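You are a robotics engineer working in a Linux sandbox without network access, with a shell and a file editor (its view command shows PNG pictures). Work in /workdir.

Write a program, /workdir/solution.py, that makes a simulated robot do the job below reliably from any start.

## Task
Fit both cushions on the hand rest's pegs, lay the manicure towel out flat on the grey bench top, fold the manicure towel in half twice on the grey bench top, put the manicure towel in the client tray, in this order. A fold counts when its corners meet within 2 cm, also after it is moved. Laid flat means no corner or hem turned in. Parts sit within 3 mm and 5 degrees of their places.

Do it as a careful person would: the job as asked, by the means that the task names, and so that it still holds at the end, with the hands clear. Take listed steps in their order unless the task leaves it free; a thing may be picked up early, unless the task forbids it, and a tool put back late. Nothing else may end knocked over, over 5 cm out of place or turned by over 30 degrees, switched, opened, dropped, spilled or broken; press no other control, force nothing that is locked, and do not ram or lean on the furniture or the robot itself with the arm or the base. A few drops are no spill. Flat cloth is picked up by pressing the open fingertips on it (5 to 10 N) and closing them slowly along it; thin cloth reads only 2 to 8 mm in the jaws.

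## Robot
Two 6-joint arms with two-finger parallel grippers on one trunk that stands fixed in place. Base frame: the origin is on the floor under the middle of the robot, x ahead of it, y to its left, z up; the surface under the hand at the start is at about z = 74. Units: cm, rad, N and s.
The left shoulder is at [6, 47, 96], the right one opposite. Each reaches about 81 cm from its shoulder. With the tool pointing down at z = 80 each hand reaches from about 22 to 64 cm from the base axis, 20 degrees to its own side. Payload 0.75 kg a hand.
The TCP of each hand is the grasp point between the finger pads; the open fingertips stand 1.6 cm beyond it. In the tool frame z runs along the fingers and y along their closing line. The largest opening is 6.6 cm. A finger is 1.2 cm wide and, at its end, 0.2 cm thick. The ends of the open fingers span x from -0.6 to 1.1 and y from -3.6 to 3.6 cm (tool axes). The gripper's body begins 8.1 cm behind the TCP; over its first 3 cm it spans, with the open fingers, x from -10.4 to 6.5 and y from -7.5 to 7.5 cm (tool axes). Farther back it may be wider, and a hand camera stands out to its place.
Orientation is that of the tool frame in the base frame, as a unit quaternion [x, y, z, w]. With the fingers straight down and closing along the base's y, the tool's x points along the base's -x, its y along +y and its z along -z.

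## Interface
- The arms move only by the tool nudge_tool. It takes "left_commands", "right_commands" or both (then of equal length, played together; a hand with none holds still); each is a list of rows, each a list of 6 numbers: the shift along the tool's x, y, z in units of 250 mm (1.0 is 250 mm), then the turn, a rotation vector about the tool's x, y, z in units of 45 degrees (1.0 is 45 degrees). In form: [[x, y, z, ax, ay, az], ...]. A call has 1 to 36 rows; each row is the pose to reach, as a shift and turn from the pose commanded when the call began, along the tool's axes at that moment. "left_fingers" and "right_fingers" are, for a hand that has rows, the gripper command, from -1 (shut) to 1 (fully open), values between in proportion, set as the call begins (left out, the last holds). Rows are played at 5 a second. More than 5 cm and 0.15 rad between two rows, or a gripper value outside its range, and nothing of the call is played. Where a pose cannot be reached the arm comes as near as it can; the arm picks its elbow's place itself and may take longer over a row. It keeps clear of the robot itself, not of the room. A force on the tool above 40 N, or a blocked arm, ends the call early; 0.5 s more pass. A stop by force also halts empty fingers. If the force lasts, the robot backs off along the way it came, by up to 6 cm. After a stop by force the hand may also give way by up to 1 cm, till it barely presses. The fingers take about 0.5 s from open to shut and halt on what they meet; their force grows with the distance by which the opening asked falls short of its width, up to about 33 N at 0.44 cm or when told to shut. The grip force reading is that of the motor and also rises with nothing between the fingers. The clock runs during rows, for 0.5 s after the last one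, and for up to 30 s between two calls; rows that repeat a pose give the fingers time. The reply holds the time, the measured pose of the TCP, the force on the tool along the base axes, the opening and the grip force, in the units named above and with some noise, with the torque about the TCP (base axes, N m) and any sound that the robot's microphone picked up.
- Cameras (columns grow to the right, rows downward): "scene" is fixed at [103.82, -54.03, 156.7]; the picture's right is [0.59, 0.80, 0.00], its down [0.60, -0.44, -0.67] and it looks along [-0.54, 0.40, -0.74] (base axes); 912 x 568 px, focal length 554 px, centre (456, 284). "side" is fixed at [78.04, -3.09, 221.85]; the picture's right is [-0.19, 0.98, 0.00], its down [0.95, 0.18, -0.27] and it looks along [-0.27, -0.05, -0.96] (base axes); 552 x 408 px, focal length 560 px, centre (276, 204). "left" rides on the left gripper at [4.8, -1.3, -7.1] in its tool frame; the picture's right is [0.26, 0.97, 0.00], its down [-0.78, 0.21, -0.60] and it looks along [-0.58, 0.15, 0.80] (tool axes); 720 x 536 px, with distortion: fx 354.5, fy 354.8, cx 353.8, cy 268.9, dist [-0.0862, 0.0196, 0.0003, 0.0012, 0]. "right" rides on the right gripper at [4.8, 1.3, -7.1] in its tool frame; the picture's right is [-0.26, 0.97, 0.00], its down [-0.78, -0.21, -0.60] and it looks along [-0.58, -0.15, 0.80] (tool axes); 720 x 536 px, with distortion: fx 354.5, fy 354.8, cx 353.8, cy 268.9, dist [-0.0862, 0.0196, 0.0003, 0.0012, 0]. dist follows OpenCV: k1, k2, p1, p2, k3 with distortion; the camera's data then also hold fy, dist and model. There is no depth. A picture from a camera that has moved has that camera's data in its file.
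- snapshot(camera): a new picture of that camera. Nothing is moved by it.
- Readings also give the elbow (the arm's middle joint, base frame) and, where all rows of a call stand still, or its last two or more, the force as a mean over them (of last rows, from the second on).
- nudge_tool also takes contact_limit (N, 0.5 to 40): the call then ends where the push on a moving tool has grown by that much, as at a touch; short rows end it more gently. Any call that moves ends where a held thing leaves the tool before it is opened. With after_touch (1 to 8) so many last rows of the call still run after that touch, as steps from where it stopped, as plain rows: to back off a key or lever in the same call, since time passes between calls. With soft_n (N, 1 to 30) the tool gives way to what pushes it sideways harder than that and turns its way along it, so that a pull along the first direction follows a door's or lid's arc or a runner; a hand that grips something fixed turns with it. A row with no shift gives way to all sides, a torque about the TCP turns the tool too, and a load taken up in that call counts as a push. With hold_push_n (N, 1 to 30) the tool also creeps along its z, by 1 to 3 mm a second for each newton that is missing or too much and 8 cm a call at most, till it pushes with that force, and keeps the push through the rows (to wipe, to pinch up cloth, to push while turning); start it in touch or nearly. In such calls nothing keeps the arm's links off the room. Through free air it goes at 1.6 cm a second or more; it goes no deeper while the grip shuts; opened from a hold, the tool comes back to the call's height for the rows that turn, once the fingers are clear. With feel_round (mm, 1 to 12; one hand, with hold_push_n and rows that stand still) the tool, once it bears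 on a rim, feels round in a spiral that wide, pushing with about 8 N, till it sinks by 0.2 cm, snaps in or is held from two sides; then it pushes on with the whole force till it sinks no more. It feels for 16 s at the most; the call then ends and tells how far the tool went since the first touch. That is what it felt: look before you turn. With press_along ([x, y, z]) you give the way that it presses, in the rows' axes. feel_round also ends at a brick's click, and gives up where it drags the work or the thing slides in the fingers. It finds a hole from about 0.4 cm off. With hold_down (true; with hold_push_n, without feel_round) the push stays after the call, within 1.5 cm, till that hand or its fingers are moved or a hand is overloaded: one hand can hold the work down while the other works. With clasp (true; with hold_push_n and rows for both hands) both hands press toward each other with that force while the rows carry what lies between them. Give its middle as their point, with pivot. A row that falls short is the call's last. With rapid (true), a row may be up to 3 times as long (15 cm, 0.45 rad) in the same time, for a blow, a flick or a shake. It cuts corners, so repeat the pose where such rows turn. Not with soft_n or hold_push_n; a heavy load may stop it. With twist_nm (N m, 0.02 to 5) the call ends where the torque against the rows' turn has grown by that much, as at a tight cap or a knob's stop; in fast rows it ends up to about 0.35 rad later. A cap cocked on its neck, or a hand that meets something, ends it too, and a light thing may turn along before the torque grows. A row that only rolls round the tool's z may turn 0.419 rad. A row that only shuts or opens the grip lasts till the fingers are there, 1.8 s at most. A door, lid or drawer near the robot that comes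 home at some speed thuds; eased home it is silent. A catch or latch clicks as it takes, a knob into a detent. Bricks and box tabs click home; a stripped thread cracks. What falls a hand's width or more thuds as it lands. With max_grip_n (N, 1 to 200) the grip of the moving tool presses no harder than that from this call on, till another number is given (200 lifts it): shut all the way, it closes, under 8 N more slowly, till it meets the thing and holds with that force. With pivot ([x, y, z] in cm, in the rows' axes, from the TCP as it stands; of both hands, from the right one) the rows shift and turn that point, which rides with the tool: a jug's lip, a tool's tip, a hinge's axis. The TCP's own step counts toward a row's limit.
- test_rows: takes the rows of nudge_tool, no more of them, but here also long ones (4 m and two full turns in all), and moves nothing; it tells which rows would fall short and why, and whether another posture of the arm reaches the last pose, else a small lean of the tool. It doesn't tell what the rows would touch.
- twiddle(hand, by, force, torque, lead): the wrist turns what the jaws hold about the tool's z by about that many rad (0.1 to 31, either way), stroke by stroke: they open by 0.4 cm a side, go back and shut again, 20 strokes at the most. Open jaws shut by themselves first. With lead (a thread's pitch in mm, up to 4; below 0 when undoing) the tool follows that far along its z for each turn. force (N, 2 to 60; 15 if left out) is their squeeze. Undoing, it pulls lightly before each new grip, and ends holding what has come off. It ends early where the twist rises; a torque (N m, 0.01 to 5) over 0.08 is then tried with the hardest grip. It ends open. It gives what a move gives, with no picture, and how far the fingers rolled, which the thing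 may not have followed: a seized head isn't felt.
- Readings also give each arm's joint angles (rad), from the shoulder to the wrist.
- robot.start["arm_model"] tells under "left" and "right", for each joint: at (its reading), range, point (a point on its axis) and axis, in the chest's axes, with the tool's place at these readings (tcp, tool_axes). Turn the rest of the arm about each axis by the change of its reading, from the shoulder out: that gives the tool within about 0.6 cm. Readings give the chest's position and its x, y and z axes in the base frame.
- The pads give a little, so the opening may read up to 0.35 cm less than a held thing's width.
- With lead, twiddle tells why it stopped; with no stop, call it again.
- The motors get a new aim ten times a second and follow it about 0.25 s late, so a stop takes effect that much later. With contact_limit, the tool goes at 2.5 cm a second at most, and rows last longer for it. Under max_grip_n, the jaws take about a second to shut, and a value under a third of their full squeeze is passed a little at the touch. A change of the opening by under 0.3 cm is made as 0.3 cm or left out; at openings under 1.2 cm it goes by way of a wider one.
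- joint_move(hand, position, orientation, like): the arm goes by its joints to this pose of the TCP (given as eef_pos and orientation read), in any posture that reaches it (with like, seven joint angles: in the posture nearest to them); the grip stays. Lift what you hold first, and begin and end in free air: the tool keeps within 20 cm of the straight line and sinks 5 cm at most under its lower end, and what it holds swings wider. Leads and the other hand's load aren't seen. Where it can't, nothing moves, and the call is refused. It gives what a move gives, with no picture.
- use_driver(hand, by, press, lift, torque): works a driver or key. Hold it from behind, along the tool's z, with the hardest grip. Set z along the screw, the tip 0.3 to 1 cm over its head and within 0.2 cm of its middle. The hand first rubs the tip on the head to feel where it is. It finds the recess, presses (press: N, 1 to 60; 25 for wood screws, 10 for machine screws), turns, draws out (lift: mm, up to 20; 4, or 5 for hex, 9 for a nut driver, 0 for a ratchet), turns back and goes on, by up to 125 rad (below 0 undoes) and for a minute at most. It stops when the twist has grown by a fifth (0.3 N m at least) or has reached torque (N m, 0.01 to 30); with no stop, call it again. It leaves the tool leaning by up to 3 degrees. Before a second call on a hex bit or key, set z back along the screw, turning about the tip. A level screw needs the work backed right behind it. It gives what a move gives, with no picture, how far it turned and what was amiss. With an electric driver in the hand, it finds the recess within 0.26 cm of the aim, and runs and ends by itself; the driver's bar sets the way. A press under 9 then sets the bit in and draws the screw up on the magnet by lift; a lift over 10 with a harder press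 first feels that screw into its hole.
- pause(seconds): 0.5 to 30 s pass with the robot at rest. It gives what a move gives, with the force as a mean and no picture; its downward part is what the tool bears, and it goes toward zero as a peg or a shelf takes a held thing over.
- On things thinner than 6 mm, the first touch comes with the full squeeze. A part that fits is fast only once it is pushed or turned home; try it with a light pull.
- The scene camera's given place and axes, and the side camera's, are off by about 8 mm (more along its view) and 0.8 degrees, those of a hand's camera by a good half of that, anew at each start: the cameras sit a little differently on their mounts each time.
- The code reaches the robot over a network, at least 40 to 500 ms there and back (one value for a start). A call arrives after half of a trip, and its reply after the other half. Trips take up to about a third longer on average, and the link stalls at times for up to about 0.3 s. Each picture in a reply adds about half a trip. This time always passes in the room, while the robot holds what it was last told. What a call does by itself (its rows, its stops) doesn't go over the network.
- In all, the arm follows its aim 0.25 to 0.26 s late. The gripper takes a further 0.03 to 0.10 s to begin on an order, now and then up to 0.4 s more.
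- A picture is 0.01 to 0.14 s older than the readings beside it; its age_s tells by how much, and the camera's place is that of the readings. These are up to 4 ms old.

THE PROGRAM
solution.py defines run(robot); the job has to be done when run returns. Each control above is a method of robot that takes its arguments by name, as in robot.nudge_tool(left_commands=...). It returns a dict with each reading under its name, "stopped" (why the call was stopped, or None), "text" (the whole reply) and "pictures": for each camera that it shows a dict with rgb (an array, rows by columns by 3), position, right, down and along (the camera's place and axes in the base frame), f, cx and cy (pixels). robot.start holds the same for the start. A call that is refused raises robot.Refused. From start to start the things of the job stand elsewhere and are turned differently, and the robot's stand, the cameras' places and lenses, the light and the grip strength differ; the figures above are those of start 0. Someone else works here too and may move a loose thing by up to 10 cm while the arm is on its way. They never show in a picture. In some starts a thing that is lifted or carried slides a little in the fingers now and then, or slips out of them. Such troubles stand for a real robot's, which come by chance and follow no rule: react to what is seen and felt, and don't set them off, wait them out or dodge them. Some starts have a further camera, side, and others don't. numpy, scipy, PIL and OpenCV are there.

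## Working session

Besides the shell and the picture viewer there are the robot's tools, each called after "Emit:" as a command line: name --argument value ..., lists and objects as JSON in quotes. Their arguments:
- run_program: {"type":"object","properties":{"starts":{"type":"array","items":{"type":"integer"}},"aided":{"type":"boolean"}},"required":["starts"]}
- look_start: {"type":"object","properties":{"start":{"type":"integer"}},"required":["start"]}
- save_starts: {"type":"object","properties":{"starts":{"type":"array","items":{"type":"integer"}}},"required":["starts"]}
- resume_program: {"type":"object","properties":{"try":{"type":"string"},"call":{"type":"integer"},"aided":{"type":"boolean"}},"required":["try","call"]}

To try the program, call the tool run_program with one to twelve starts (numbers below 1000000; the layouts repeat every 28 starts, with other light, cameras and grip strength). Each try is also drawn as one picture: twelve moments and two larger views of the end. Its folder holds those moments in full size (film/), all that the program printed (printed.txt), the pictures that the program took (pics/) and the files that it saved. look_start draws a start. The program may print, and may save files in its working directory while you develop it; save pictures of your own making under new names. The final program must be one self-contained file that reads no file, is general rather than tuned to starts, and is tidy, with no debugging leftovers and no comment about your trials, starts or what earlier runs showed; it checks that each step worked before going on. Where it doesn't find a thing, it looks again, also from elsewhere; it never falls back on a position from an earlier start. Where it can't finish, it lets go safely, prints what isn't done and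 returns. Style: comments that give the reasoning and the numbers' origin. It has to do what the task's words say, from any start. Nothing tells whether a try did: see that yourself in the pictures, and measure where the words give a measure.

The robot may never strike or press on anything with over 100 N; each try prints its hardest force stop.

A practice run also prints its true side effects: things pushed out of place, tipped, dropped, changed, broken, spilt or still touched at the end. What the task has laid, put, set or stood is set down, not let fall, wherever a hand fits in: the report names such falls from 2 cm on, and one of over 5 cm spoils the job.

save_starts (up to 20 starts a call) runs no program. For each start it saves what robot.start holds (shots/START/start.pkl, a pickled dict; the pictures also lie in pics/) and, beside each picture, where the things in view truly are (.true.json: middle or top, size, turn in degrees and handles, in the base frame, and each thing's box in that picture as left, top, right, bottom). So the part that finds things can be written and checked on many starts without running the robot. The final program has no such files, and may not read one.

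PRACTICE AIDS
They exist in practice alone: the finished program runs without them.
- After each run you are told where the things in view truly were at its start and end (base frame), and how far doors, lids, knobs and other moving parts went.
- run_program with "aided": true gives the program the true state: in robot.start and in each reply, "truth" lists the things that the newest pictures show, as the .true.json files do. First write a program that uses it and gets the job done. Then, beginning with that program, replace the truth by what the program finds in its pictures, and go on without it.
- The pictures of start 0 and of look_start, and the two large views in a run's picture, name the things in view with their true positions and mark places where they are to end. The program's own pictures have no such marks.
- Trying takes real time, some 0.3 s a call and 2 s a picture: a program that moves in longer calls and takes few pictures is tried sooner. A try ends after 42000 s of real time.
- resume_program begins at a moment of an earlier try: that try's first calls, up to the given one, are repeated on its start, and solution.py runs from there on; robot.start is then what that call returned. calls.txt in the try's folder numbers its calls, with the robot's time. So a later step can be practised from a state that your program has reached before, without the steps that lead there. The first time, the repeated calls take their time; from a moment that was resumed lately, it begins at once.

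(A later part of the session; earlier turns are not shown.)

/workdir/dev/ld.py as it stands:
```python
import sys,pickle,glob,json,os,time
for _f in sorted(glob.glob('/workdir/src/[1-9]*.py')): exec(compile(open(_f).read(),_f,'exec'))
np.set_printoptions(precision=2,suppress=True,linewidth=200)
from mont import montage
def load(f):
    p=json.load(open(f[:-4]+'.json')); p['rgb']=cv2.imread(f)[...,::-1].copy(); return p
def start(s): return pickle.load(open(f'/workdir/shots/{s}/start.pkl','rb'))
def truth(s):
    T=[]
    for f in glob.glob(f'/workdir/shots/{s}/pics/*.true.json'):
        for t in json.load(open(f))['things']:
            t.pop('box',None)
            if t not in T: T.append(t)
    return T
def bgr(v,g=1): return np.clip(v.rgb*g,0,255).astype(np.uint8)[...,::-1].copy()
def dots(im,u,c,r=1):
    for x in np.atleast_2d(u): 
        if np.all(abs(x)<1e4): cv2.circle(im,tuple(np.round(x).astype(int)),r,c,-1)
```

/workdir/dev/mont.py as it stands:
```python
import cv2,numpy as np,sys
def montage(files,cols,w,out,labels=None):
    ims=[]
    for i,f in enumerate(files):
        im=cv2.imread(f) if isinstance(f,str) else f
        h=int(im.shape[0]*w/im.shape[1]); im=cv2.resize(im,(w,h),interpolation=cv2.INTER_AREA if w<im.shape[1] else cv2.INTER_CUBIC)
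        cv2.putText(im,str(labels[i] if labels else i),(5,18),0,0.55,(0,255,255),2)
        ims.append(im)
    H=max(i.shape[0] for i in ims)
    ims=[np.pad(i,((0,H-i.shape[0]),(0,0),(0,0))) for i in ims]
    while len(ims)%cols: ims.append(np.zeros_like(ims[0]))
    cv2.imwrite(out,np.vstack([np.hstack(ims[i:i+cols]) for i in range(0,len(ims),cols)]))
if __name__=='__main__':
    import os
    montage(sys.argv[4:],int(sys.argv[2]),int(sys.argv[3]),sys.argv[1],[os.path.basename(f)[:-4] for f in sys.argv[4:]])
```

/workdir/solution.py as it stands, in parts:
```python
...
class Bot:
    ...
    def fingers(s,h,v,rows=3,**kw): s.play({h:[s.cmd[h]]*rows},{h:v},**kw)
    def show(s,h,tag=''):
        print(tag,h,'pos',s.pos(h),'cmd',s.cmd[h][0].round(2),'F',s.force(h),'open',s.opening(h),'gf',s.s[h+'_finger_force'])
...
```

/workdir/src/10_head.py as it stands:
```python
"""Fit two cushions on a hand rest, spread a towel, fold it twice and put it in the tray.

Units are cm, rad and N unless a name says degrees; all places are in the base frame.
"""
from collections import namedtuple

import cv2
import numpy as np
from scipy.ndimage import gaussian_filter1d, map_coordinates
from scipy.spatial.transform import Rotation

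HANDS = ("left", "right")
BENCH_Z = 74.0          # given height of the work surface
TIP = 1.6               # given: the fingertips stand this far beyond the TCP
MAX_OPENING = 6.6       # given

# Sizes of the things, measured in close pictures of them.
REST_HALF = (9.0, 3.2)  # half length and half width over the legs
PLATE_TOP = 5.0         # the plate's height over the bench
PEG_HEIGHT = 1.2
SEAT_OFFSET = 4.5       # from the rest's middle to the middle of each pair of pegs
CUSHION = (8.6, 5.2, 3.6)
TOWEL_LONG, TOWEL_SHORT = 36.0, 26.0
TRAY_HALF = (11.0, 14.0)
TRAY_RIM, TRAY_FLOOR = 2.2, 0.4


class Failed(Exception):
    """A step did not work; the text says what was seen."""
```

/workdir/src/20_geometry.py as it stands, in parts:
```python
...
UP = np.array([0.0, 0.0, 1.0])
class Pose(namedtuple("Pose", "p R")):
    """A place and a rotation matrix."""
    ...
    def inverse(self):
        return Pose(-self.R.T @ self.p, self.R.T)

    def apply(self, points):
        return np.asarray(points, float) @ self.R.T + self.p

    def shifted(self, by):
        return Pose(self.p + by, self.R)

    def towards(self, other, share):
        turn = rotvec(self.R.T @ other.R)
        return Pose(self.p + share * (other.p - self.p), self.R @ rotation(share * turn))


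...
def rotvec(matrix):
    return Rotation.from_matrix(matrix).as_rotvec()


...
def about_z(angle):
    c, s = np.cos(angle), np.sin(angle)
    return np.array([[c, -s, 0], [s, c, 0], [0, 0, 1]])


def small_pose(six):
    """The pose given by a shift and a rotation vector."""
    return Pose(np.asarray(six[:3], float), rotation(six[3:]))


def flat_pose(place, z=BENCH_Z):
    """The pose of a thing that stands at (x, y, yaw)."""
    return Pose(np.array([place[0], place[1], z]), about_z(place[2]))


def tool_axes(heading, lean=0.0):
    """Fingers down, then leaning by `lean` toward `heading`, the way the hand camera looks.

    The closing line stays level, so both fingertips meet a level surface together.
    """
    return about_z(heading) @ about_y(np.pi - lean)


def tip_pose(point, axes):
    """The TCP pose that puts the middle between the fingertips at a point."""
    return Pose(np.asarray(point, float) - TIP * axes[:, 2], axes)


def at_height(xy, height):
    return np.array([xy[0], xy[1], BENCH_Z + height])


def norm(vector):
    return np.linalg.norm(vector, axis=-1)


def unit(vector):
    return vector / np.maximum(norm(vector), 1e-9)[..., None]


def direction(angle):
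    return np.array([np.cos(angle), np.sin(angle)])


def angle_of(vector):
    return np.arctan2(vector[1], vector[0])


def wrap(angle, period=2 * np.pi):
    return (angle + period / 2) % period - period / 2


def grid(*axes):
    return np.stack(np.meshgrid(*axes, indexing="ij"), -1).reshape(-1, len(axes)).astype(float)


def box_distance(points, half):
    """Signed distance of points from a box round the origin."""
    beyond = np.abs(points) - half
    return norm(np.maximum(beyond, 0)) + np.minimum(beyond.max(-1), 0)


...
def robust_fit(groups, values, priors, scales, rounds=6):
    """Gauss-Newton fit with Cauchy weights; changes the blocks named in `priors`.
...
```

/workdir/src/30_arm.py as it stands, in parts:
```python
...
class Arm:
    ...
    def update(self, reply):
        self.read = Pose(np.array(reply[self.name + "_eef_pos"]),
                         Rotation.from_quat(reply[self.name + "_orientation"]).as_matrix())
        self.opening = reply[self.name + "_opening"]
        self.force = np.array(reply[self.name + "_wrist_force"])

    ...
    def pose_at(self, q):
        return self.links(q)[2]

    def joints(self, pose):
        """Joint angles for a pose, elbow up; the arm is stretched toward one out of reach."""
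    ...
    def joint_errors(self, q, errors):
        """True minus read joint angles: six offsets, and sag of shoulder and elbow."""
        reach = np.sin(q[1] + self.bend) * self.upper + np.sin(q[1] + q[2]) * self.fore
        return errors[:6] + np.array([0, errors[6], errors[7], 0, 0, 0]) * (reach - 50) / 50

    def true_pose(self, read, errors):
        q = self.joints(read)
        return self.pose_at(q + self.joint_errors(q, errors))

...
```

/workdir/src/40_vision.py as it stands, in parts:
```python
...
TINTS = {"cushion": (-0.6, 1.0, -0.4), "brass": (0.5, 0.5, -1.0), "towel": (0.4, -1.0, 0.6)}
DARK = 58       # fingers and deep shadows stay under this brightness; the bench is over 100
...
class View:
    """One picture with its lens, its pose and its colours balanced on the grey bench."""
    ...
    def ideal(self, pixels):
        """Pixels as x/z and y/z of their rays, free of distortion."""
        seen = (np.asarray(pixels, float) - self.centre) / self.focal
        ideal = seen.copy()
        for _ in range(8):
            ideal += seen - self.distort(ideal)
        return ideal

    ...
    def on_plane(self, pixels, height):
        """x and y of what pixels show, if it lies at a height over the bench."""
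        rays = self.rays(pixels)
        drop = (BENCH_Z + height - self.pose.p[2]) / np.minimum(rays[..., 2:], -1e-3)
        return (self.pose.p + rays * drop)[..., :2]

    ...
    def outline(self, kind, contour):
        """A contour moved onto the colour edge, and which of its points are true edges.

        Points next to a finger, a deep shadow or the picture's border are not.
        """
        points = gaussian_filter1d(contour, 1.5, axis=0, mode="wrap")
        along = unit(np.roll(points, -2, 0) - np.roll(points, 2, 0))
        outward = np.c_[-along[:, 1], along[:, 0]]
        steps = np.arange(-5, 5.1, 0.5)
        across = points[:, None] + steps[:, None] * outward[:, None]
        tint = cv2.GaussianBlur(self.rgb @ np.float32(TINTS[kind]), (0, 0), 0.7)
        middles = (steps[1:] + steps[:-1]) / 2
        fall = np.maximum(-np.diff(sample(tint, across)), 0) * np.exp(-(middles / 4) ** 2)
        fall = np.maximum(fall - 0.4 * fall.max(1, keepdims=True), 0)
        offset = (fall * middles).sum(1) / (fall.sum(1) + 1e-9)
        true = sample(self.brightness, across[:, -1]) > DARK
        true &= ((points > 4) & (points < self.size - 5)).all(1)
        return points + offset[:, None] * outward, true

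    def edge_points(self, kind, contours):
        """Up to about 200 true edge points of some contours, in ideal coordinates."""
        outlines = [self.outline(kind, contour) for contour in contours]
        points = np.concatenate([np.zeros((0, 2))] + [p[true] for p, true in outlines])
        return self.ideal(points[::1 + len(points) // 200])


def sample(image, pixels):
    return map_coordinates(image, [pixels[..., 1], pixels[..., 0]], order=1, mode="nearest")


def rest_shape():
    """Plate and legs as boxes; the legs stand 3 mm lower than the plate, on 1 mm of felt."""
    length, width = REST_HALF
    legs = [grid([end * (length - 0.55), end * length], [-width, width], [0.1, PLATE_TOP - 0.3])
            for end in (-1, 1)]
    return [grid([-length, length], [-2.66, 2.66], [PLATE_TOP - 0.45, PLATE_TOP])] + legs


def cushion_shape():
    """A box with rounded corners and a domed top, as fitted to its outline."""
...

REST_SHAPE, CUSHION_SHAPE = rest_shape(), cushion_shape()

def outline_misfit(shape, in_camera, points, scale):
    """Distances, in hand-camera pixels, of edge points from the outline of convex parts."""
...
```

```bash
cd /workdir; python3 - <<'E'
import re
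s=open('src/10_head.py').read()
s=s.replace("TIP = 1.6               # given: the fingertips stand this far beyond the TCP\nMAX_OPENING = 6.6       # given\n",
"MAX_OPENING = 6.6       # given\nTIP = np.array([0.35, 0.0, 1.6])    # the middle between the fingertips, in the tool frame\n")
open('src/10_head.py','w').write(s)
s=open('src/20_geometry.py').read()
s=s.replace("np.asarray(point, float) - TIP * axes[:, 2]","np.asarray(point, float) - axes @ TIP")
open('src/20_geometry.py','w').write(s)
s=open('src/40_vision.py').read()
old=s[s.index("        points = gaussian_filter1d(contour, 1.5"):s.index("    def edge_points")]
new='''        tint = cv2.GaussianBlur(self.rgb @ np.float32(TINTS[kind]), (0, 0), 0.7)
        points, outward = snap_to_edge(contour, tint)
        true = sample(self.brightness, points + 5 * outward) > DARK
        return points, true & ((points > 4) & (points < self.size - 5)).all(1)

'''
s=s.replace(old,new)
s=s.replace('''def rest_shape():''','''def snap_to_edge(contour, image):
    """Contour points moved to where the image falls off outward, and that outward direction."""
    points = gaussian_filter1d(contour, 1.5, axis=0, mode="wrap")
    along = unit(np.roll(points, -2, 0) - np.roll(points, 2, 0))
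    outward = np.c_[-along[:, 1], along[:, 0]]
    steps = np.arange(-5, 5.1, 0.5)
    middles = (steps[1:] + steps[:-1]) / 2
    profile = sample(image, points[:, None] + steps[:, None] * outward[:, None])
    fall = np.maximum(-np.diff(profile), 0) * np.exp(-(middles / 4) ** 2)
    fall = np.maximum(fall - 0.4 * fall.max(1, keepdims=True), 0)
    offset = (fall * middles).sum(1) / (fall.sum(1) + 1e-9)
    return points + offset[:, None] * outward, outward


def fingertip_shape():
    """The last 3.6 cm of both open fingers in the tool frame, as fitted to their outline."""
    return [np.r_[grid([-0.14, 0.86], side * (MAX_OPENING / 2 + np.array([0, 0.18])), [1.6]),
                  grid([-1.37, 1.58], side * (MAX_OPENING / 2 + np.array([0.33, 1.72])), [-2.0])]
            for side in (-1, 1)]


def rest_shape():''')
s=s.replace("REST_SHAPE, CUSHION_SHAPE = rest_shape(), cushion_shape()","FINGERTIP_SHAPE, REST_SHAPE, CUSHION_SHAPE = fingertip_shape(), rest_shape(), cushion_shape()")
open('src/40_vision.py','w').write(s)
E
cat > src/50_rig.py <<'E'
# ---------------------------------------------------------------- moving and looking

# Spreads of what the readings get wrong.  The tool lies 2 to 6 degrees off, mostly through
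# the wrist's joints; the cameras' figures are the given ones.
JOINT_PRIOR = (np.radians([0, 0, 0, 0, 0, 0, 0.7, 0]),
               np.radians([1.2, 0.8, 1.0, 2.5, 2.0, 1.7, 0.6, 0.6]))
HAND_CAMERA_PRIOR = (0, np.array([0.25, 0.25, 0.45, 0.005, 0.005, 0.005]))
FIXED_CAMERA_PRIOR = (0, np.array([0.5, 0.5, 0.9, 0.009, 0.009, 0.009]))
PLACE_PRIOR = np.array([5.0, 5.0, 0.5])


class Rig:
    """The robot in true poses: readings and cameras corrected by what the pictures show."""

    def __init__(self, robot):
        self.robot = robot
        self.arms = {hand: Arm(hand, robot.start) for hand in HANDS}
        self.fixed_cameras = [c for c in robot.start["pictures"] if c not in HANDS]
        self.priors, self.sightings, self.greys = {}, [], {}
        for hand in HANDS:
            self.priors[hand + " joints"] = JOINT_PRIOR
            self.priors[hand] = HAND_CAMERA_PRIOR
        self.priors.update({camera: FIXED_CAMERA_PRIOR for camera in self.fixed_cameras})
        self.values = {name: mean + 0 * spread for name, (mean, spread) in self.priors.items()}
        self.first_views = [self.view(*item) for item in robot.start["pictures"].items()]

    # -- cameras

    def camera_at(self, view):
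        """The names of the values that a view's true pose depends on, and that function."""
        name, given = view.camera, view.given
        if name not in HANDS:
            return [name], lambda values: given @ small_pose(values[name])
        arm = self.arms[name]
        q = arm.joints(given @ arm.mount.inverse())

        def pose(values):
            tool = arm.pose_at(q + arm.joint_errors(q, values[name + " joints"]))
            return tool @ arm.mount @ small_pose(values[name])
        return [name, name + " joints"], pose

    def place_view(self, view):
        view.pose = self.camera_at(view)[1](self.values)
        return view

    def view(self, camera, picture):
        view = View(camera, picture, self.greys.get(camera))
        self.greys[camera] = view.grey
        return self.place_view(view)

    def look(self, camera):
        return self.view(camera, self.robot.snapshot(camera=camera)["pictures"][camera])

    def add_thing(self, name, place):
        self.values[name] = np.array(place, float)
        self.priors[name] = (self.values[name].copy(), PLACE_PRIOR)

    def sighting(self, view, name, shape, points):
        """The fit's term for edge points of a thing that stands on the bench."""
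        names, camera = self.camera_at(view)
        return names + [name], lambda values, scale: outline_misfit(
            shape, camera(values).inverse() @ flat_pose(values[name]), points, scale)

    def refit(self, scales=(25, 8, 2, 1)):
        robust_fit(self.sightings, self.values, self.priors, scales)

    # -- poses

    def pose(self, hand):
        arm = self.arms[hand]
        return arm.true_pose(arm.read, self.values[hand + " joints"])

    def tips(self, hand):
        return self.pose(hand).apply(TIP)

    def aim(self, hand):
        """Where a hand's next move begins: where it is, or where it presses toward."""
        arm = self.arms[hand]
        read = arm.pose_at(arm.aim) if arm.pressing else arm.read
        return arm.true_pose(read, self.values[hand + " joints"])

    def gaze(self, hand, target, heading, lean, distance):
        """The tool pose whose camera sees a point in the gap between the open fingers."""
        axes, mount = tool_axes(heading, lean), self.arms[hand].mount
        return Pose(target - axes @ (mount.p + distance * mount.R[:, 2]), axes)

    # -- moves

    def play(self, paths, grips=None, pressing=False, **options):
        """Follow equally long lists of true poses; False if a force stopped it."""
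        length = len(next(iter(paths.values())))
        for first in range(0, length, MAX_ROWS):
            call = {hand + "_commands": self.rows(hand, path[first:first + MAX_ROWS])
                    for hand, path in paths.items()}
            reply = self.send(call, grips if first == 0 else None, options)
            for hand in paths:
                self.arms[hand].pressing = pressing and not reply["stopped"]
            if reply["stopped"]:
                return False
        return True

    def rows(self, hand, path):
        """Rows for true poses, each joint led by its friction in the way that it turns."""
        arm, errors = self.arms[hand], self.values[hand + " joints"]
        if not arm.pressing:
            arm.aim = arm.joints(arm.read)
        to_rows = arm.pose_at(arm.aim + arm.lag).inverse()
        rows = []
        for pose in path:
            q = arm.joints(pose)
            q = q - arm.joint_errors(q, errors)
            arm.lag = np.clip(arm.lag + 8 * (q - arm.aim), -FRICTION, FRICTION)
            arm.aim = q
            step = to_rows @ arm.pose_at(q + arm.lag)
            rows.append(np.r_[step.p / 25, rotvec(step.R) / (np.pi / 4)].tolist())
        return rows

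    def send(self, call, grips, options):
        for hand, opening in (grips or {}).items():
            call[hand + "_fingers"] = float(np.clip(2 * opening / MAX_OPENING - 1, -1, 1))
        try:
            reply = self.robot.nudge_tool(**call, **options)
        except self.robot.Refused as refusal:
            raise Failed(f"a move was refused: {refusal}") from refusal
        for arm in self.arms.values():
            arm.update(reply)
        return reply

    def hold(self, hands, rows, grips=None, **options):
        """Keep the command as it is for some rows, to let fingers or cloth come to rest."""
        return self.send({hand + "_commands": [[0.0] * 6] * rows for hand in hands}, grips, options)

    def grip(self, hand, opening, **options):
        self.hold([hand], 2, {hand: opening}, **options)

    def paths(self, routes, speed):
        """Rows along each hand's list of poses, in step, starting and ending gently."""
        routes = {hand: [self.aim(hand)] + list(route) for hand, route in routes.items()}
        legs = np.max([[max(norm(b.p - a.p) / min(speed, ROW_SHIFT),
                            norm(rotvec(a.R.T @ b.R)) / ROW_TURN, 1e-3)
                        for a, b in zip(route, route[1:])] for route in routes.values()], axis=0)
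        ends = np.r_[0, np.cumsum(legs)]
        count = int(np.ceil(ends[-1])) + 2 * (ends[-1] > 2)
        pace = np.minimum(np.minimum(np.arange(1, count + 1), np.arange(count, 0, -1)) / 3, 1)
        marks = np.interp(ends[-1] * np.cumsum(pace) / pace.sum(), ends, np.arange(len(ends)))
        index = np.minimum(marks.astype(int), len(legs) - 1)
        return {hand: [route[i].towards(route[i + 1], mark - i) for i, mark in zip(index, marks)]
                for hand, route in routes.items()}

    def follow(self, routes, speed=ROW_SHIFT, **options):
        """Straight lines through lists of poses, at `speed` cm a row."""
        if not self.play(self.paths(routes, speed), **options):
            raise Failed("a move was stopped by a force")

    def move(self, hand, *poses, **options):
        self.follow({hand: poses}, **options)

    def travel(self, goals, **options):
        """Through free air, turning the way that the joints' ranges allow."""
        routes = {}
        for hand, goal in goals.items():
            arm, start = self.arms[hand], self.aim(hand)
            q0, q1 = arm.joints(start), arm.joints(goal)
            routes[hand] = []
            for share in np.linspace(0, 1, 7)[1:]:
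                by_joints = arm.pose_at(q0 + share * (q1 - q0))
                straight = Pose(start.p + share * (goal.p - start.p), by_joints.R)
                routes[hand].append(straight if arm.ease(straight) > 0 else by_joints)
        self.follow(routes, **options)

    def settle(self, hand, pose, within=0.1):
        """Go to a pose in free air and take out what friction leaves of the way."""
        for _ in range(5):
            if norm(self.pose(hand).p - pose.p) < within:
                return
            self.move(hand, pose)

    def rise(self, hands, height, **options):
        """Straight up until the fingertips are at least this high over the bench."""
        lifts = {hand: BENCH_Z + height - self.aim(hand).apply(TIP)[2] for hand in hands}
        routes = {hand: [self.aim(hand).shifted(lift * UP)]
                  for hand, lift in lifts.items() if lift > 0.3}
        if routes:
            self.follow(routes, **options)

    def park(self, hands=HANDS):
        """Out of the way on the hand's own side, open, above everything on the bench."""
        self.rise(hands, 14)
        self.travel({hand: tip_pose([30, 36 * side(hand), BENCH_Z + 24], tool_axes(0))
                     for hand in hands}, grips={hand: MAX_OPENING for hand in hands})


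def side(hand):
    return 1 if hand == "left" else -1


def other(hand):
    return "right" if hand == "left" else "left"


def hand_points(opening):
    """Points on the fingers and on the underside of the gripper's body (given), tool frame."""
    points = [grid(np.linspace(-10.4, 6.5, 8), np.linspace(-7.5, 7.5, 7), [-8.1])]
    for z in np.linspace(1.6, -6.5, 7):
        back = 1.6 - z      # the taper of the fingertips, carried on
        outer = opening / 2 + 0.18 + 0.43 * back
        points.append(grid([-0.14 - 0.34 * back, 0.86 + 0.2 * back], [-outer, outer], [z]))
    return np.concatenate(points)


def clearance(pose, opening, obstacles):
    """The least distance from a hand to boxes, each given by its place, half sizes and height."""
    points = pose.apply(hand_points(opening))
    return min([10.0] + [box_distance(flat_pose(place).inverse().apply(points), [*half, height]).min()
                         for place, half, height in obstacles])


E
cat > src/60_survey.py <<'E'
# ---------------------------------------------------------------- finding things

SEARCH_AREA = (np.array([18.0, -75.0]), np.array([75.0, 62.0]))    # what the hands can reach


def blobs(view, kind, height):
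    """Patches of a material in the search area: contour, its place on the bench and area."""
    found = []
    for contour in view.contours(kind):
        points = view.on_plane(contour, height)
        if ((points > SEARCH_AREA[0] - 5) & (points < SEARCH_AREA[1] + 5)).all():
            found.append((contour, points, cv2.contourArea(points.astype(np.float32))))
    return found


def oblong(points):
    """Place (x, y, yaw of the long side) and size of the smallest rectangle round points."""
    middle, size, degrees = cv2.minAreaRect(np.asarray(points, np.float32))
    yaw = np.radians(degrees) + (np.pi / 2 if size[1] > size[0] else 0)
    return np.array([*middle, wrap(yaw, np.pi)]), np.array(sorted(size, reverse=True))


def views_from_anywhere(rig):
    """The fixed cameras' views, then hand cameras' views from place after place."""
    for camera in rig.fixed_cameras:
        yield rig.look(camera)
    for x, y in ((42, 25), (42, -25), (50, 8), (50, -8), (50, 40), (50, -45)):
        hand = "left" if y > 0 else "right"
        rig.park([other(hand)])
        rig.rise([hand], 14)
        heading = angle_of(np.array([x, y]) - rig.arms[hand].shoulder[:2]) / 2
        rig.travel({hand: rig.gaze(hand, at_height((x, y), 0), heading, -0.1, 36)},
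                   grips={hand: MAX_OPENING})
        yield rig.look(hand)


def spot_rest(view):
    """A rough place of the hand rest from one view that shows most of it, or None."""
    for _, points, area in sorted(blobs(view, "brass", PLATE_TOP - 0.5), key=lambda b: -b[2]):
        place, size = oblong(points)
        if area > 55 and 14 < size[0] < 25 and size[1] < 13:
            return place
    return None


def sight_rest(rig, view):
    """Add what a view shows of the rest's outline to the calibration."""
    middle = rig.values["rest"][:2]
    contours = [contour for contour, points, area in blobs(view, "brass", PLATE_TOP - 0.5)
                if norm(points.mean(0) - middle) < 13 and area > 1]
    points = view.edge_points("brass", contours)
    if len(points) > 30:
        rig.sightings.append(rig.sighting(view, "rest", REST_SHAPE, points))
    return len(points) > 30


def sight_fingertips(rig, hand, views):
    """Add the open fingertips' outline, which tells how the camera sits on the hand.

    The fingers are dark in every view, shadows only in some.
    """
    view, mount = views[0], rig.arms[hand].mount
    brightest = np.max([v.brightness for v in views], axis=0)
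    local = mount.inverse().apply(grid([TIP[0]], [-MAX_OPENING / 2, MAX_OPENING / 2], [TIP[2]]))
    tips = local[:, :2] / local[:, 2:] * view.focal + view.centre
    contours = cv2.findContours((brightest < 90).astype(np.uint8), cv2.RETR_EXTERNAL,
                                cv2.CHAIN_APPROX_NONE)[0]
    points = np.concatenate([snap_to_edge(c[:, 0].astype(float), -brightest)[0]
                             for c in contours if len(c) > 300])
    points = view.ideal(points[norm(points[:, None] - tips).min(1) < 90][::3])
    rig.sightings.append(([hand], lambda values, scale: outline_misfit(
        FINGERTIP_SHAPE, (mount @ small_pose(values[hand])).inverse(), points, 5)))


def seat_frame(rig):
    """The rest's middle on the plate, and the heading along it away from the left arm."""
    x, y, yaw = rig.values["rest"]
    away = angle_of(np.array([x, y]) - rig.arms["left"].shoulder[:2])
    return at_height((x, y), PLATE_TOP), away + wrap(yaw - away, np.pi)


def study_rest(rig, hand, stations):
    """Look at the rest from (heading, lean in degrees, distance), as near to that as is easy."""
    arm, views = rig.arms[hand], []
    for heading, lean, distance in stations:
        middle = at_height(rig.values["rest"][:2], PLATE_TOP)
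        poses = (rig.gaze(hand, middle, heading, np.radians(lean + more), distance + 0.4 * more)
                 for more in range(0, 40, 5))
        pose = next((p for p in poses if arm.ease(p) > 0.4 and p.apply(TIP)[2] > BENCH_Z + 11
                     and p.p[0] > 24), None)
        if pose is None:
            continue
        rig.travel({hand: pose})
        views.append(rig.look(hand))
        if sight_rest(rig, views[-1]) and len(views) == 1:
            rig.refit((25, 8))
    if len(views) < 3:
        raise Failed(f"the {hand} hand cannot get a view of the hand rest")
    return views


def calibrate(rig):
    """Find the rest, and fit the errors of both arms and all cameras to its known outline."""
    place = next((p for p in map(spot_rest, rig.first_views) if p is not None), None)
    if place is None:
        place = next((p for p in map(spot_rest, views_from_anywhere(rig)) if p is not None), None)
    if place is None:
        raise Failed("the hand rest is not to be seen")
    rig.add_thing("rest", place)
    rig.park(["right"])
    along = seat_frame(rig)[1]
    # Views from all round tell the wrist's errors from the camera's; the last ones are in the
    # posture that fits the cushions, where the errors matter most.
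    stations = [(90, 0, 28), (135, 0, 28), (170, 0, 25), (90, 20, 30), (60, -18, 27),
                (0, 0, 25), (-30, 5, 25), (0, 20, 24)]
    views = study_rest(rig, "left", [(along + np.radians(a), b, c) for a, b, c in stations])
    sight_fingertips(rig, "left", views + [v for v in rig.first_views if v.camera == "left"])
    rig.refit()
    for back in (8.0, 1.0):
        middle, along = seat_frame(rig)
        pose = tip_pose(middle + np.r_[-back * direction(along), 5.5], tool_axes(along, 0.35))
        if rig.arms["left"].ease(pose) > 0:
            rig.travel({"left": pose})
            sight_rest(rig, rig.look("left"))
    rig.park(["left"])
    across = angle_of(rig.values["rest"][:2] - rig.arms["right"].shoulder[:2])
    stations = [(0, 10, 38), (25, 0, 32), (0, -5, 30), (-22, 5, 34), (15, 25, 48)]
    views = study_rest(rig, "right", [(across + np.radians(a), b, c) for a, b, c in stations])
    sight_fingertips(rig, "right", views + [v for v in rig.first_views if v.camera == "right"])
    rig.park(["right"])
    for camera in rig.fixed_cameras:
        sight_rest(rig, rig.look(camera))
    rig.refit()


E
cat > src/70_cushions.py <<'E'
# ---------------------------------------------------------------- the cushions

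GRIP_HEIGHT = 1.1       # fingertips over a cushion's underside: on its straight sides
CUSHION_HALF = (CUSHION[0] / 2, CUSHION[1] / 2)


def rest_obstacle(rig, height=PLATE_TOP + CUSHION[2]):
    return rig.values["rest"], REST_HALF, height


def on_rest(rig, view, contour):
    """Whether a green patch lies where a cushion on the rest would show."""
    local = flat_pose(rig.values["rest"]).inverse().apply(
        at_height(view.on_plane(contour, PLATE_TOP + 2).mean(0), 0))
    return box_distance(local[:2], REST_HALF) < 0


def spot_cushions(rig, view):
    """Rough places of the loose cushions in a view, best seen first."""
    return [oblong(points)[0] for contour, points, area
            in sorted(blobs(view, "cushion", CUSHION[2] / 2), key=lambda b: -b[2])
            if area > 18 and not on_rest(rig, view, contour)]


def cushion_edges(view, middle, within):
    """Edge points of the green patch nearest to a point in space."""
    height = middle[2] - BENCH_Z
    found = [(norm(view.on_plane(c, height).mean(0) - middle[:2]), c)
             for c in view.contours("cushion") if len(c) > 100]
    distance, contour = min(found, key=lambda f: f[0], default=(np.inf, None))
    return view.edge_points("cushion", [contour] if distance < within else [])


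def measure_cushion(rig, view, guess):
    """The place of the cushion that stands near a guess, or None if none fits there."""
    points = cushion_edges(view, at_height(guess, CUSHION[2] / 2), 6.0)
    if len(points) < 50:
        return None
    term = rig.sighting(view, "cushion", CUSHION_SHAPE, points)
    fits = []
    for turn in (0, np.pi / 3, -np.pi / 3):
        values = {**rig.values, "cushion": guess + [0, 0, turn]}
        robust_fit([term], values, {"cushion": (values["cushion"], PLACE_PRIOR)}, (25, 6, 2))
        fits.append((np.percentile(np.abs(term[1](values, 2)), 75), values["cushion"]))
    misfit, place = min(fits, key=lambda f: f[0])
    return place if misfit < 4 else None


def seat_pose(rig, seat):
    """Where a cushion's underside belongs; seat +1 is the one farther from the left arm."""
    middle, along = seat_frame(rig)
    return Pose(middle + np.r_[seat * SEAT_OFFSET * direction(along), 0], about_z(along))


def plan_cushion_grip(rig, place, seat, obstacles):
    """The grip across a cushion that suits both its place and its seat: (score, tool pose)."""
    arm, options = rig.arms["left"], []
    for heading in (place[2], place[2] + np.pi):
        for lean in np.radians([20, 10, 30, 0, 40]):
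            grip = tip_pose(at_height(place, GRIP_HEIGHT), tool_axes(heading, lean))
            seated = seat_pose(rig, seat) @ flat_pose([*place[:2], heading]).inverse() @ grip
            ease = min(arm.ease(p.shifted(lift * UP))
                       for p, lift in ((grip, 0), (grip, 11), (seated, 0), (seated, 5)))
            room = clearance(grip, MAX_OPENING, obstacles)
            options.append((min(ease, 0.6) + min(room, 1.5) / 2 - 0.3 * abs(lean - 0.33)
                            - 9 * (ease < 0), grip))
    return max(options, key=lambda o: o[0])


def pick_cushion(rig, seat):
    """Find a loose cushion, grip it and lift it a little; its pose in the tool frame."""
    for view in views_from_anywhere(rig):
        places = spot_cushions(rig, view)
        if places:
            break
    else:
        raise Failed("no loose cushion is to be seen")
    rest = rest_obstacle(rig, PLATE_TOP + (PEG_HEIGHT if seat > 0 else CUSHION[2]))
    around = [[rest] + [(p, CUSHION_HALF, CUSHION[2]) for p in places if p is not place]
              for place in places]
    place, obstacles = max(zip(places, around),
                           key=lambda c: plan_cushion_grip(rig, c[0], seat, c[1])[0])
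    rig.rise(["left"], 12)
    heading = angle_of(place[:2] - rig.arms["left"].shoulder[:2])
    rig.travel({"left": rig.gaze("left", at_height(place, 2), heading, 0, 26)},
               grips={"left": MAX_OPENING})
    # Measure from afar, from over the grip and from just over the cushion: each look is
    # closer than the last, and shows whether somebody has moved it meanwhile.
    for lift in (9.0, 3.6, None):
        place = measure_cushion(rig, rig.look("left"), place)
        if place is None:
            raise Failed("the cushion is not where it was seen")
        score, planned = plan_cushion_grip(rig, place, seat, obstacles)
        if score < -5:
            raise Failed("the cushion is out of reach")
        if lift is None:
            break
        grip = planned
        rig.travel({"left": grip.shifted(lift * UP)})
    if norm(planned.p - grip.p) > 1.5:
        raise Failed("the cushion has moved")
    rig.settle("left", planned.shifted(3.2 * UP), 0.15)
    rig.move("left", planned, speed=1.0)
    rig.settle("left", planned, 0.15)
    rig.grip("left", 0)
    if abs(rig.arms["left"].opening - CUSHION[1]) > 0.8:
        raise Failed(f"the jaws closed to {rig.arms['left'].opening} cm, not on the cushion")
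    heading = angle_of(-planned.R[:2, 0])
    held = rig.pose("left").inverse() @ flat_pose([*place[:2], heading])
    rig.rise(["left"], GRIP_HEIGHT + 1.2, speed=1.0)
    return measure_held_cushion(rig, held)


def measure_held_cushion(rig, held):
    """The held cushion's pose in the tool frame, from its outline in the hand camera."""
    if rig.arms["left"].opening < CUSHION[1] - 1.0:
        raise Failed("the cushion has slipped out of the fingers")
    view = rig.look("left")
    points = cushion_edges(view, (rig.pose("left") @ held).apply([0, 0, 2]), 4.0)
    if len(points) < 40:
        raise Failed("the cushion is not to be seen in the fingers")
    in_camera = view.pose.inverse() @ rig.pose("left") @ held
    values = {"slip": np.zeros(6)}
    term = ["slip"], lambda v, scale: outline_misfit(
        CUSHION_SHAPE, in_camera @ small_pose(v["slip"]), points, scale)
    # The jaws leave it free to slide and swing in their plane, and little else.
    robust_fit([term], values, {"slip": (0, np.array([0.6, 0.2, 0.3, 0.01, 0.06, 0.04]))}, (20, 6, 2))
    return held @ small_pose(values["slip"])


def fit_cushion(rig, seat):
    held = pick_cushion(rig, seat)
    target = seat_pose(rig, seat)
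    rig.rise(["left"], PLATE_TOP + CUSHION[2] + GRIP_HEIGHT + 1.0)
    rig.travel({"left": (target @ held.inverse()).shifted((CUSHION[2] + 1.0) * UP)})
    rig.move("left", (target @ held.inverse()).shifted((PEG_HEIGHT + 1.2) * UP), speed=1.0)
    held = measure_held_cushion(rig, held)
    seated = target @ held.inverse()
    rig.settle("left", seated.shifted((PEG_HEIGHT + 0.5) * UP), 0.07)
    rig.move("left", seated.shifted((PEG_HEIGHT + 0.1) * UP), speed=0.2)
    rig.settle("left", seated.shifted((PEG_HEIGHT + 0.1) * UP), 0.07)
    print("held", held.p, np.degrees(rotvec(held.R)), "off", rig.pose("left").p - seated.p)
    rig.move("left", seated.shifted(-0.6 * UP), speed=0.3, pressing=True)
    print("down", rig.pose("left").p - seated.p, rig.arms["left"].force)
    rig.look("left")
    down = (rig.pose("left").R.T @ -UP).tolist()
    reply = rig.hold(["left"], 5, hold_push_n=20, feel_round=4, press_along=down)
    print([l for l in reply["text"].splitlines() if not l.startswith(("left_", "right_", "chest"))])
    print("pushed", rig.pose("left").p - seated.p, rig.arms["left"].force)
    held = measure_held_cushion(rig, held)
    print("cushion off", (rig.pose("left") @ held).p - target.p)
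    rig.arms["left"].pressing = False
    rig.grip("left", MAX_OPENING)
    rig.rise(["left"], 16, speed=1.5)


E
cat > dev/t1.py <<'E'
def run(robot):
    np.set_printoptions(precision=2,suppress=True,linewidth=200)
    import time,pickle
    rig=Rig(robot); t=time.process_time()
    calibrate(rig)
    print('cpu',time.process_time()-t)
    for k,v in rig.values.items(): print(k,np.degrees(v) if 'joints' in k else (np.r_[v[:3],np.degrees(v[3:])] if len(v)==6 else np.r_[v[:2],np.degrees(v[2])]))
    print('res',np.array([np.median(abs(f(rig.values,1))) for _,f in rig.sightings]))
    for seat in (1,-1):
        try: fit_cushion(rig,seat)
        except Failed as e: print('FAILED',e); break
    rig.look('left')
    rig.park()
E
cat > b.sh <<'E'
#!/bin/bash
cd /workdir; cat src/[1-9]*.py "$@" > solution.py; python3 -m py_compile solution.py
E
chmod +x b.sh; ./b.sh dev/t1.py
cat > dev/t_spot.py <<'E'
from ld import *
class R: pass
for s in range(40):
    r=R(); r.start=start(s); rig=Rig(r); T=truth(s); c=[t for t in T if t['name']=='hand rest'][0]['centre']
    out=[]
    rig.add_thing('rest',[c[0],c[1],np.pi/2])
    for v in rig.first_views:
        p=spot_rest(v); cs=spot_cushions(rig,v)
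        e=[round(float(min(norm(q[:2]-t['centre'][:2]) for t in T if t['name']=='cushion')),1) for q in cs]
        out.append(f"{v.camera}:{None if p is None else (round(float(norm(p[:2]-c[:2])),1),round(np.degrees(wrap(p[2]-np.pi/2,np.pi))))}{e}")
    print(s,*out)
E
python3 dev/t_spot.py
```

```text
0 scene:(1.7, 1)[1.3, 0.9] right:None[0.3] left:(3.4, 5)[0.6, 1.7] side:(1.3, 0)[1.3, 1.3]
1 scene:(1.3, 0)[1.7, 1.5] right:None[] left:(2.3, 1)[1.9, 1.4] side:(1.1, 1)[0.8, 2.1]
2 scene:(1.4, 0)[0.7, 0.8] right:None[] left:(0.1, -2)[1.3, 1.0] side:(0.3, 0)[0.4, 0.5]
3 scene:(4.5, 1)[3.0, 3.0] right:None[] left:(0.4, -4)[1.3, 1.1] side:(1.5, -9)[0.4, 0.4]
4 scene:(0.8, 0)[0.7, 0.7] right:None[1.8] left:(4.8, 4)[5.4, 3.7] side:(1.0, 2)[0.1, 0.2]
5 scene:(1.6, 0)[2.6, 2.5] right:None[0.2] left:(1.8, 1)[1.3, 0.8] side:(0.7, 1)[0.6, 0.4]
6 scene:None[0.2, 0.1] right:None[2.3] left:(2.8, 1)[1.4, 1.1] side:(3.7, 2)[1.7, 1.7]
7 scene:(0.7, -1)[0.9, 0.8] right:None[1.9] left:(2.6, 6)[1.7, 1.7] side:(1.7, 0)[1.4, 1.5]
8 scene:None[1.7, 1.5] right:None[0.9] left:(2.7, -6)[4.2, 2.5] side:(0.4, 1)[0.3, 0.4]
9 scene:(1.2, -1)[0.5, 0.4] right:None[1.2] left:(2.2, 2)[1.5, 1.2] side:(1.0, 1)[0.7, 0.5]
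10 scene:(1.4, 0)[1.3, 1.2] right:None[2.5] left:None[2.1, 2.9] side:(0.4, 1)[0.1, 0.2]
11 scene:None[0.8, 0.6] right:None[2.1] left:(3.4, 4)[2.1, 1.4] side:(0.4, 0)[0.3, 1.8]
12 scene:None[0.6, 0.7] right:None[] left:(3.5, -4)[3.4, 2.9] side:(0.8, 2)[1.6, 1.5]
13 scene:(0.8, 1)[1.0, 0.6] right:None[2.3] left:(1.5, -1)[0.9, 3.0] side:(1.1, -1)[1.4, 1.4]
14 scene:(0.3, 1)[0.3, 0.5] right:None[] left:(0.7, 0)[1.2, 0.9] side:(0.1, 0)[0.1, 0.2]
15 scene:(2.6, 0)[2.5, 2.3] right:(5.2, -6)[1.5] left:None[1.6, 1.2] side:(1.5, 0)[1.5, 1.5]
16 scene:None[1.1, 0.9] right:None[] left:(2.0, -2)[0.2, 1.0] side:None[1.3, 1.0]
17 scene:(3.1, 0)[2.5, 1.8] right:None[0.6] left:(1.8, -1)[3.7, 2.1] side:None[1.5, 1.3]
18 scene:(0.8, 0)[0.6, 0.9] right:None[3.7] left:(6.5, -7)[4.3, 6.1] side:(1.4, 0)[1.0, 1.0]
19 scene:(1.7, 7)[0.1, 0.2] right:None[2.7] left:(2.3, 8)[2.8, 0.9] side:(0.9, 0)[1.0, 2.7]
20 scene:None[0.8, 0.7] right:None[5.3] left:None[3.0, 2.1] side:(0.8, -1)[0.6, 0.7]
21 scene:None[1.0, 0.8] right:None[] left:(0.7, -4)[0.8, 1.2] side:(0.7, 0)[0.9, 0.9]
22 scene:(2.6, 0)[1.8, 1.8] right:None[] left:(3.9, 4)[2.4, 1.7] side:(0.9, -1)[0.7, 1.0]
23 scene:(0.3, -1)[1.5, 1.4] right:None[2.9] left:(0.3, -1)[3.0, 1.0] side:(0.6, -2)[1.0, 1.3]
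24 scene:None[0.8, 0.9] right:None[1.1] left:(3.1, 5)[3.7, 2.2] side:(1.2, 1)[1.4, 1.5]
25 scene:(1.2, 1)[1.7, 1.6] right:None[] left:(2.4, 0)[1.5] side:(0.8, 0)[0.5, 0.4]
26 scene:(1.7, 0)[0.9, 0.5] right:None[] left:(2.1, 1)[2.1, 1.3] side:(0.4, 0)[0.8, 1.0]
27 scene:None[1.4, 1.4] right:None[1.3] left:(0.7, -4)[0.3, 1.3] side:(1.0, 1)[1.4, 1.1]
28 scene:(0.2, 0)[1.8, 1.5] right:None[2.9] left:(3.9, 3)[2.0, 1.1] side:(1.8, 1)[1.9, 1.8]
29 scene:(0.9, -1)[1.8, 1.5] right:(7.8, -7)[5.2] left:(4.2, 1)[1.9, 1.3] side:(0.8, 0)[0.8, 0.5]
30 scene:(1.2, 0)[0.9, 0.9] right:None[] left:(1.0, -2)[1.7, 1.2] side:(1.4, 0)[1.1, 1.8]
31 scene:(0.2, -1)[0.3, 0.2] right:None[2.2] left:(0.5, -4)[1.8, 1.0] side:None[0.6, 0.5]
32 scene:(0.6, 1)[1.7, 1.9] right:None[] left:(4.2, 4)[4.9, 3.3] side:(0.4, 0)[0.9, 0.7]
33 scene:(1.8, 1)[1.6, 1.3] right:None[0.5] left:(2.6, 3)[2.1, 1.5] side:(1.4, 1)[1.7, 1.6]
34 scene:None[1.2, 1.1] right:None[] left:(3.0, -1)[1.9, 1.6] side:(0.4, 0)[0.3, 0.3]
35 scene:(1.7, -2)[1.2, 1.0] right:None[] left:(2.9, 7)[2.0, 1.1] side:(1.0, 0)[1.1, 1.0]
36 scene:(3.0, 0)[2.8, 2.5] right:None[4.9] left:(1.4, -6)[4.5, 2.6] side:(0.6, -1)[0.9, 0.8]
37 scene:(1.9, 0)[2.2, 1.7] right:None[1.9] left:(1.8, -1)[1.3, 1.7] side:(1.3, 1)[1.3, 1.3]
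38 scene:None[1.7, 1.5] right:None[2.5] left:None[1.3, 2.0] side:(2.0, 1)[2.2, 2.4]
39 scene:None[0.4, 0.3] right:None[3.2] left:None[2.7, 2.3] side:(1.0, 0)[0.8, 0.8]
```

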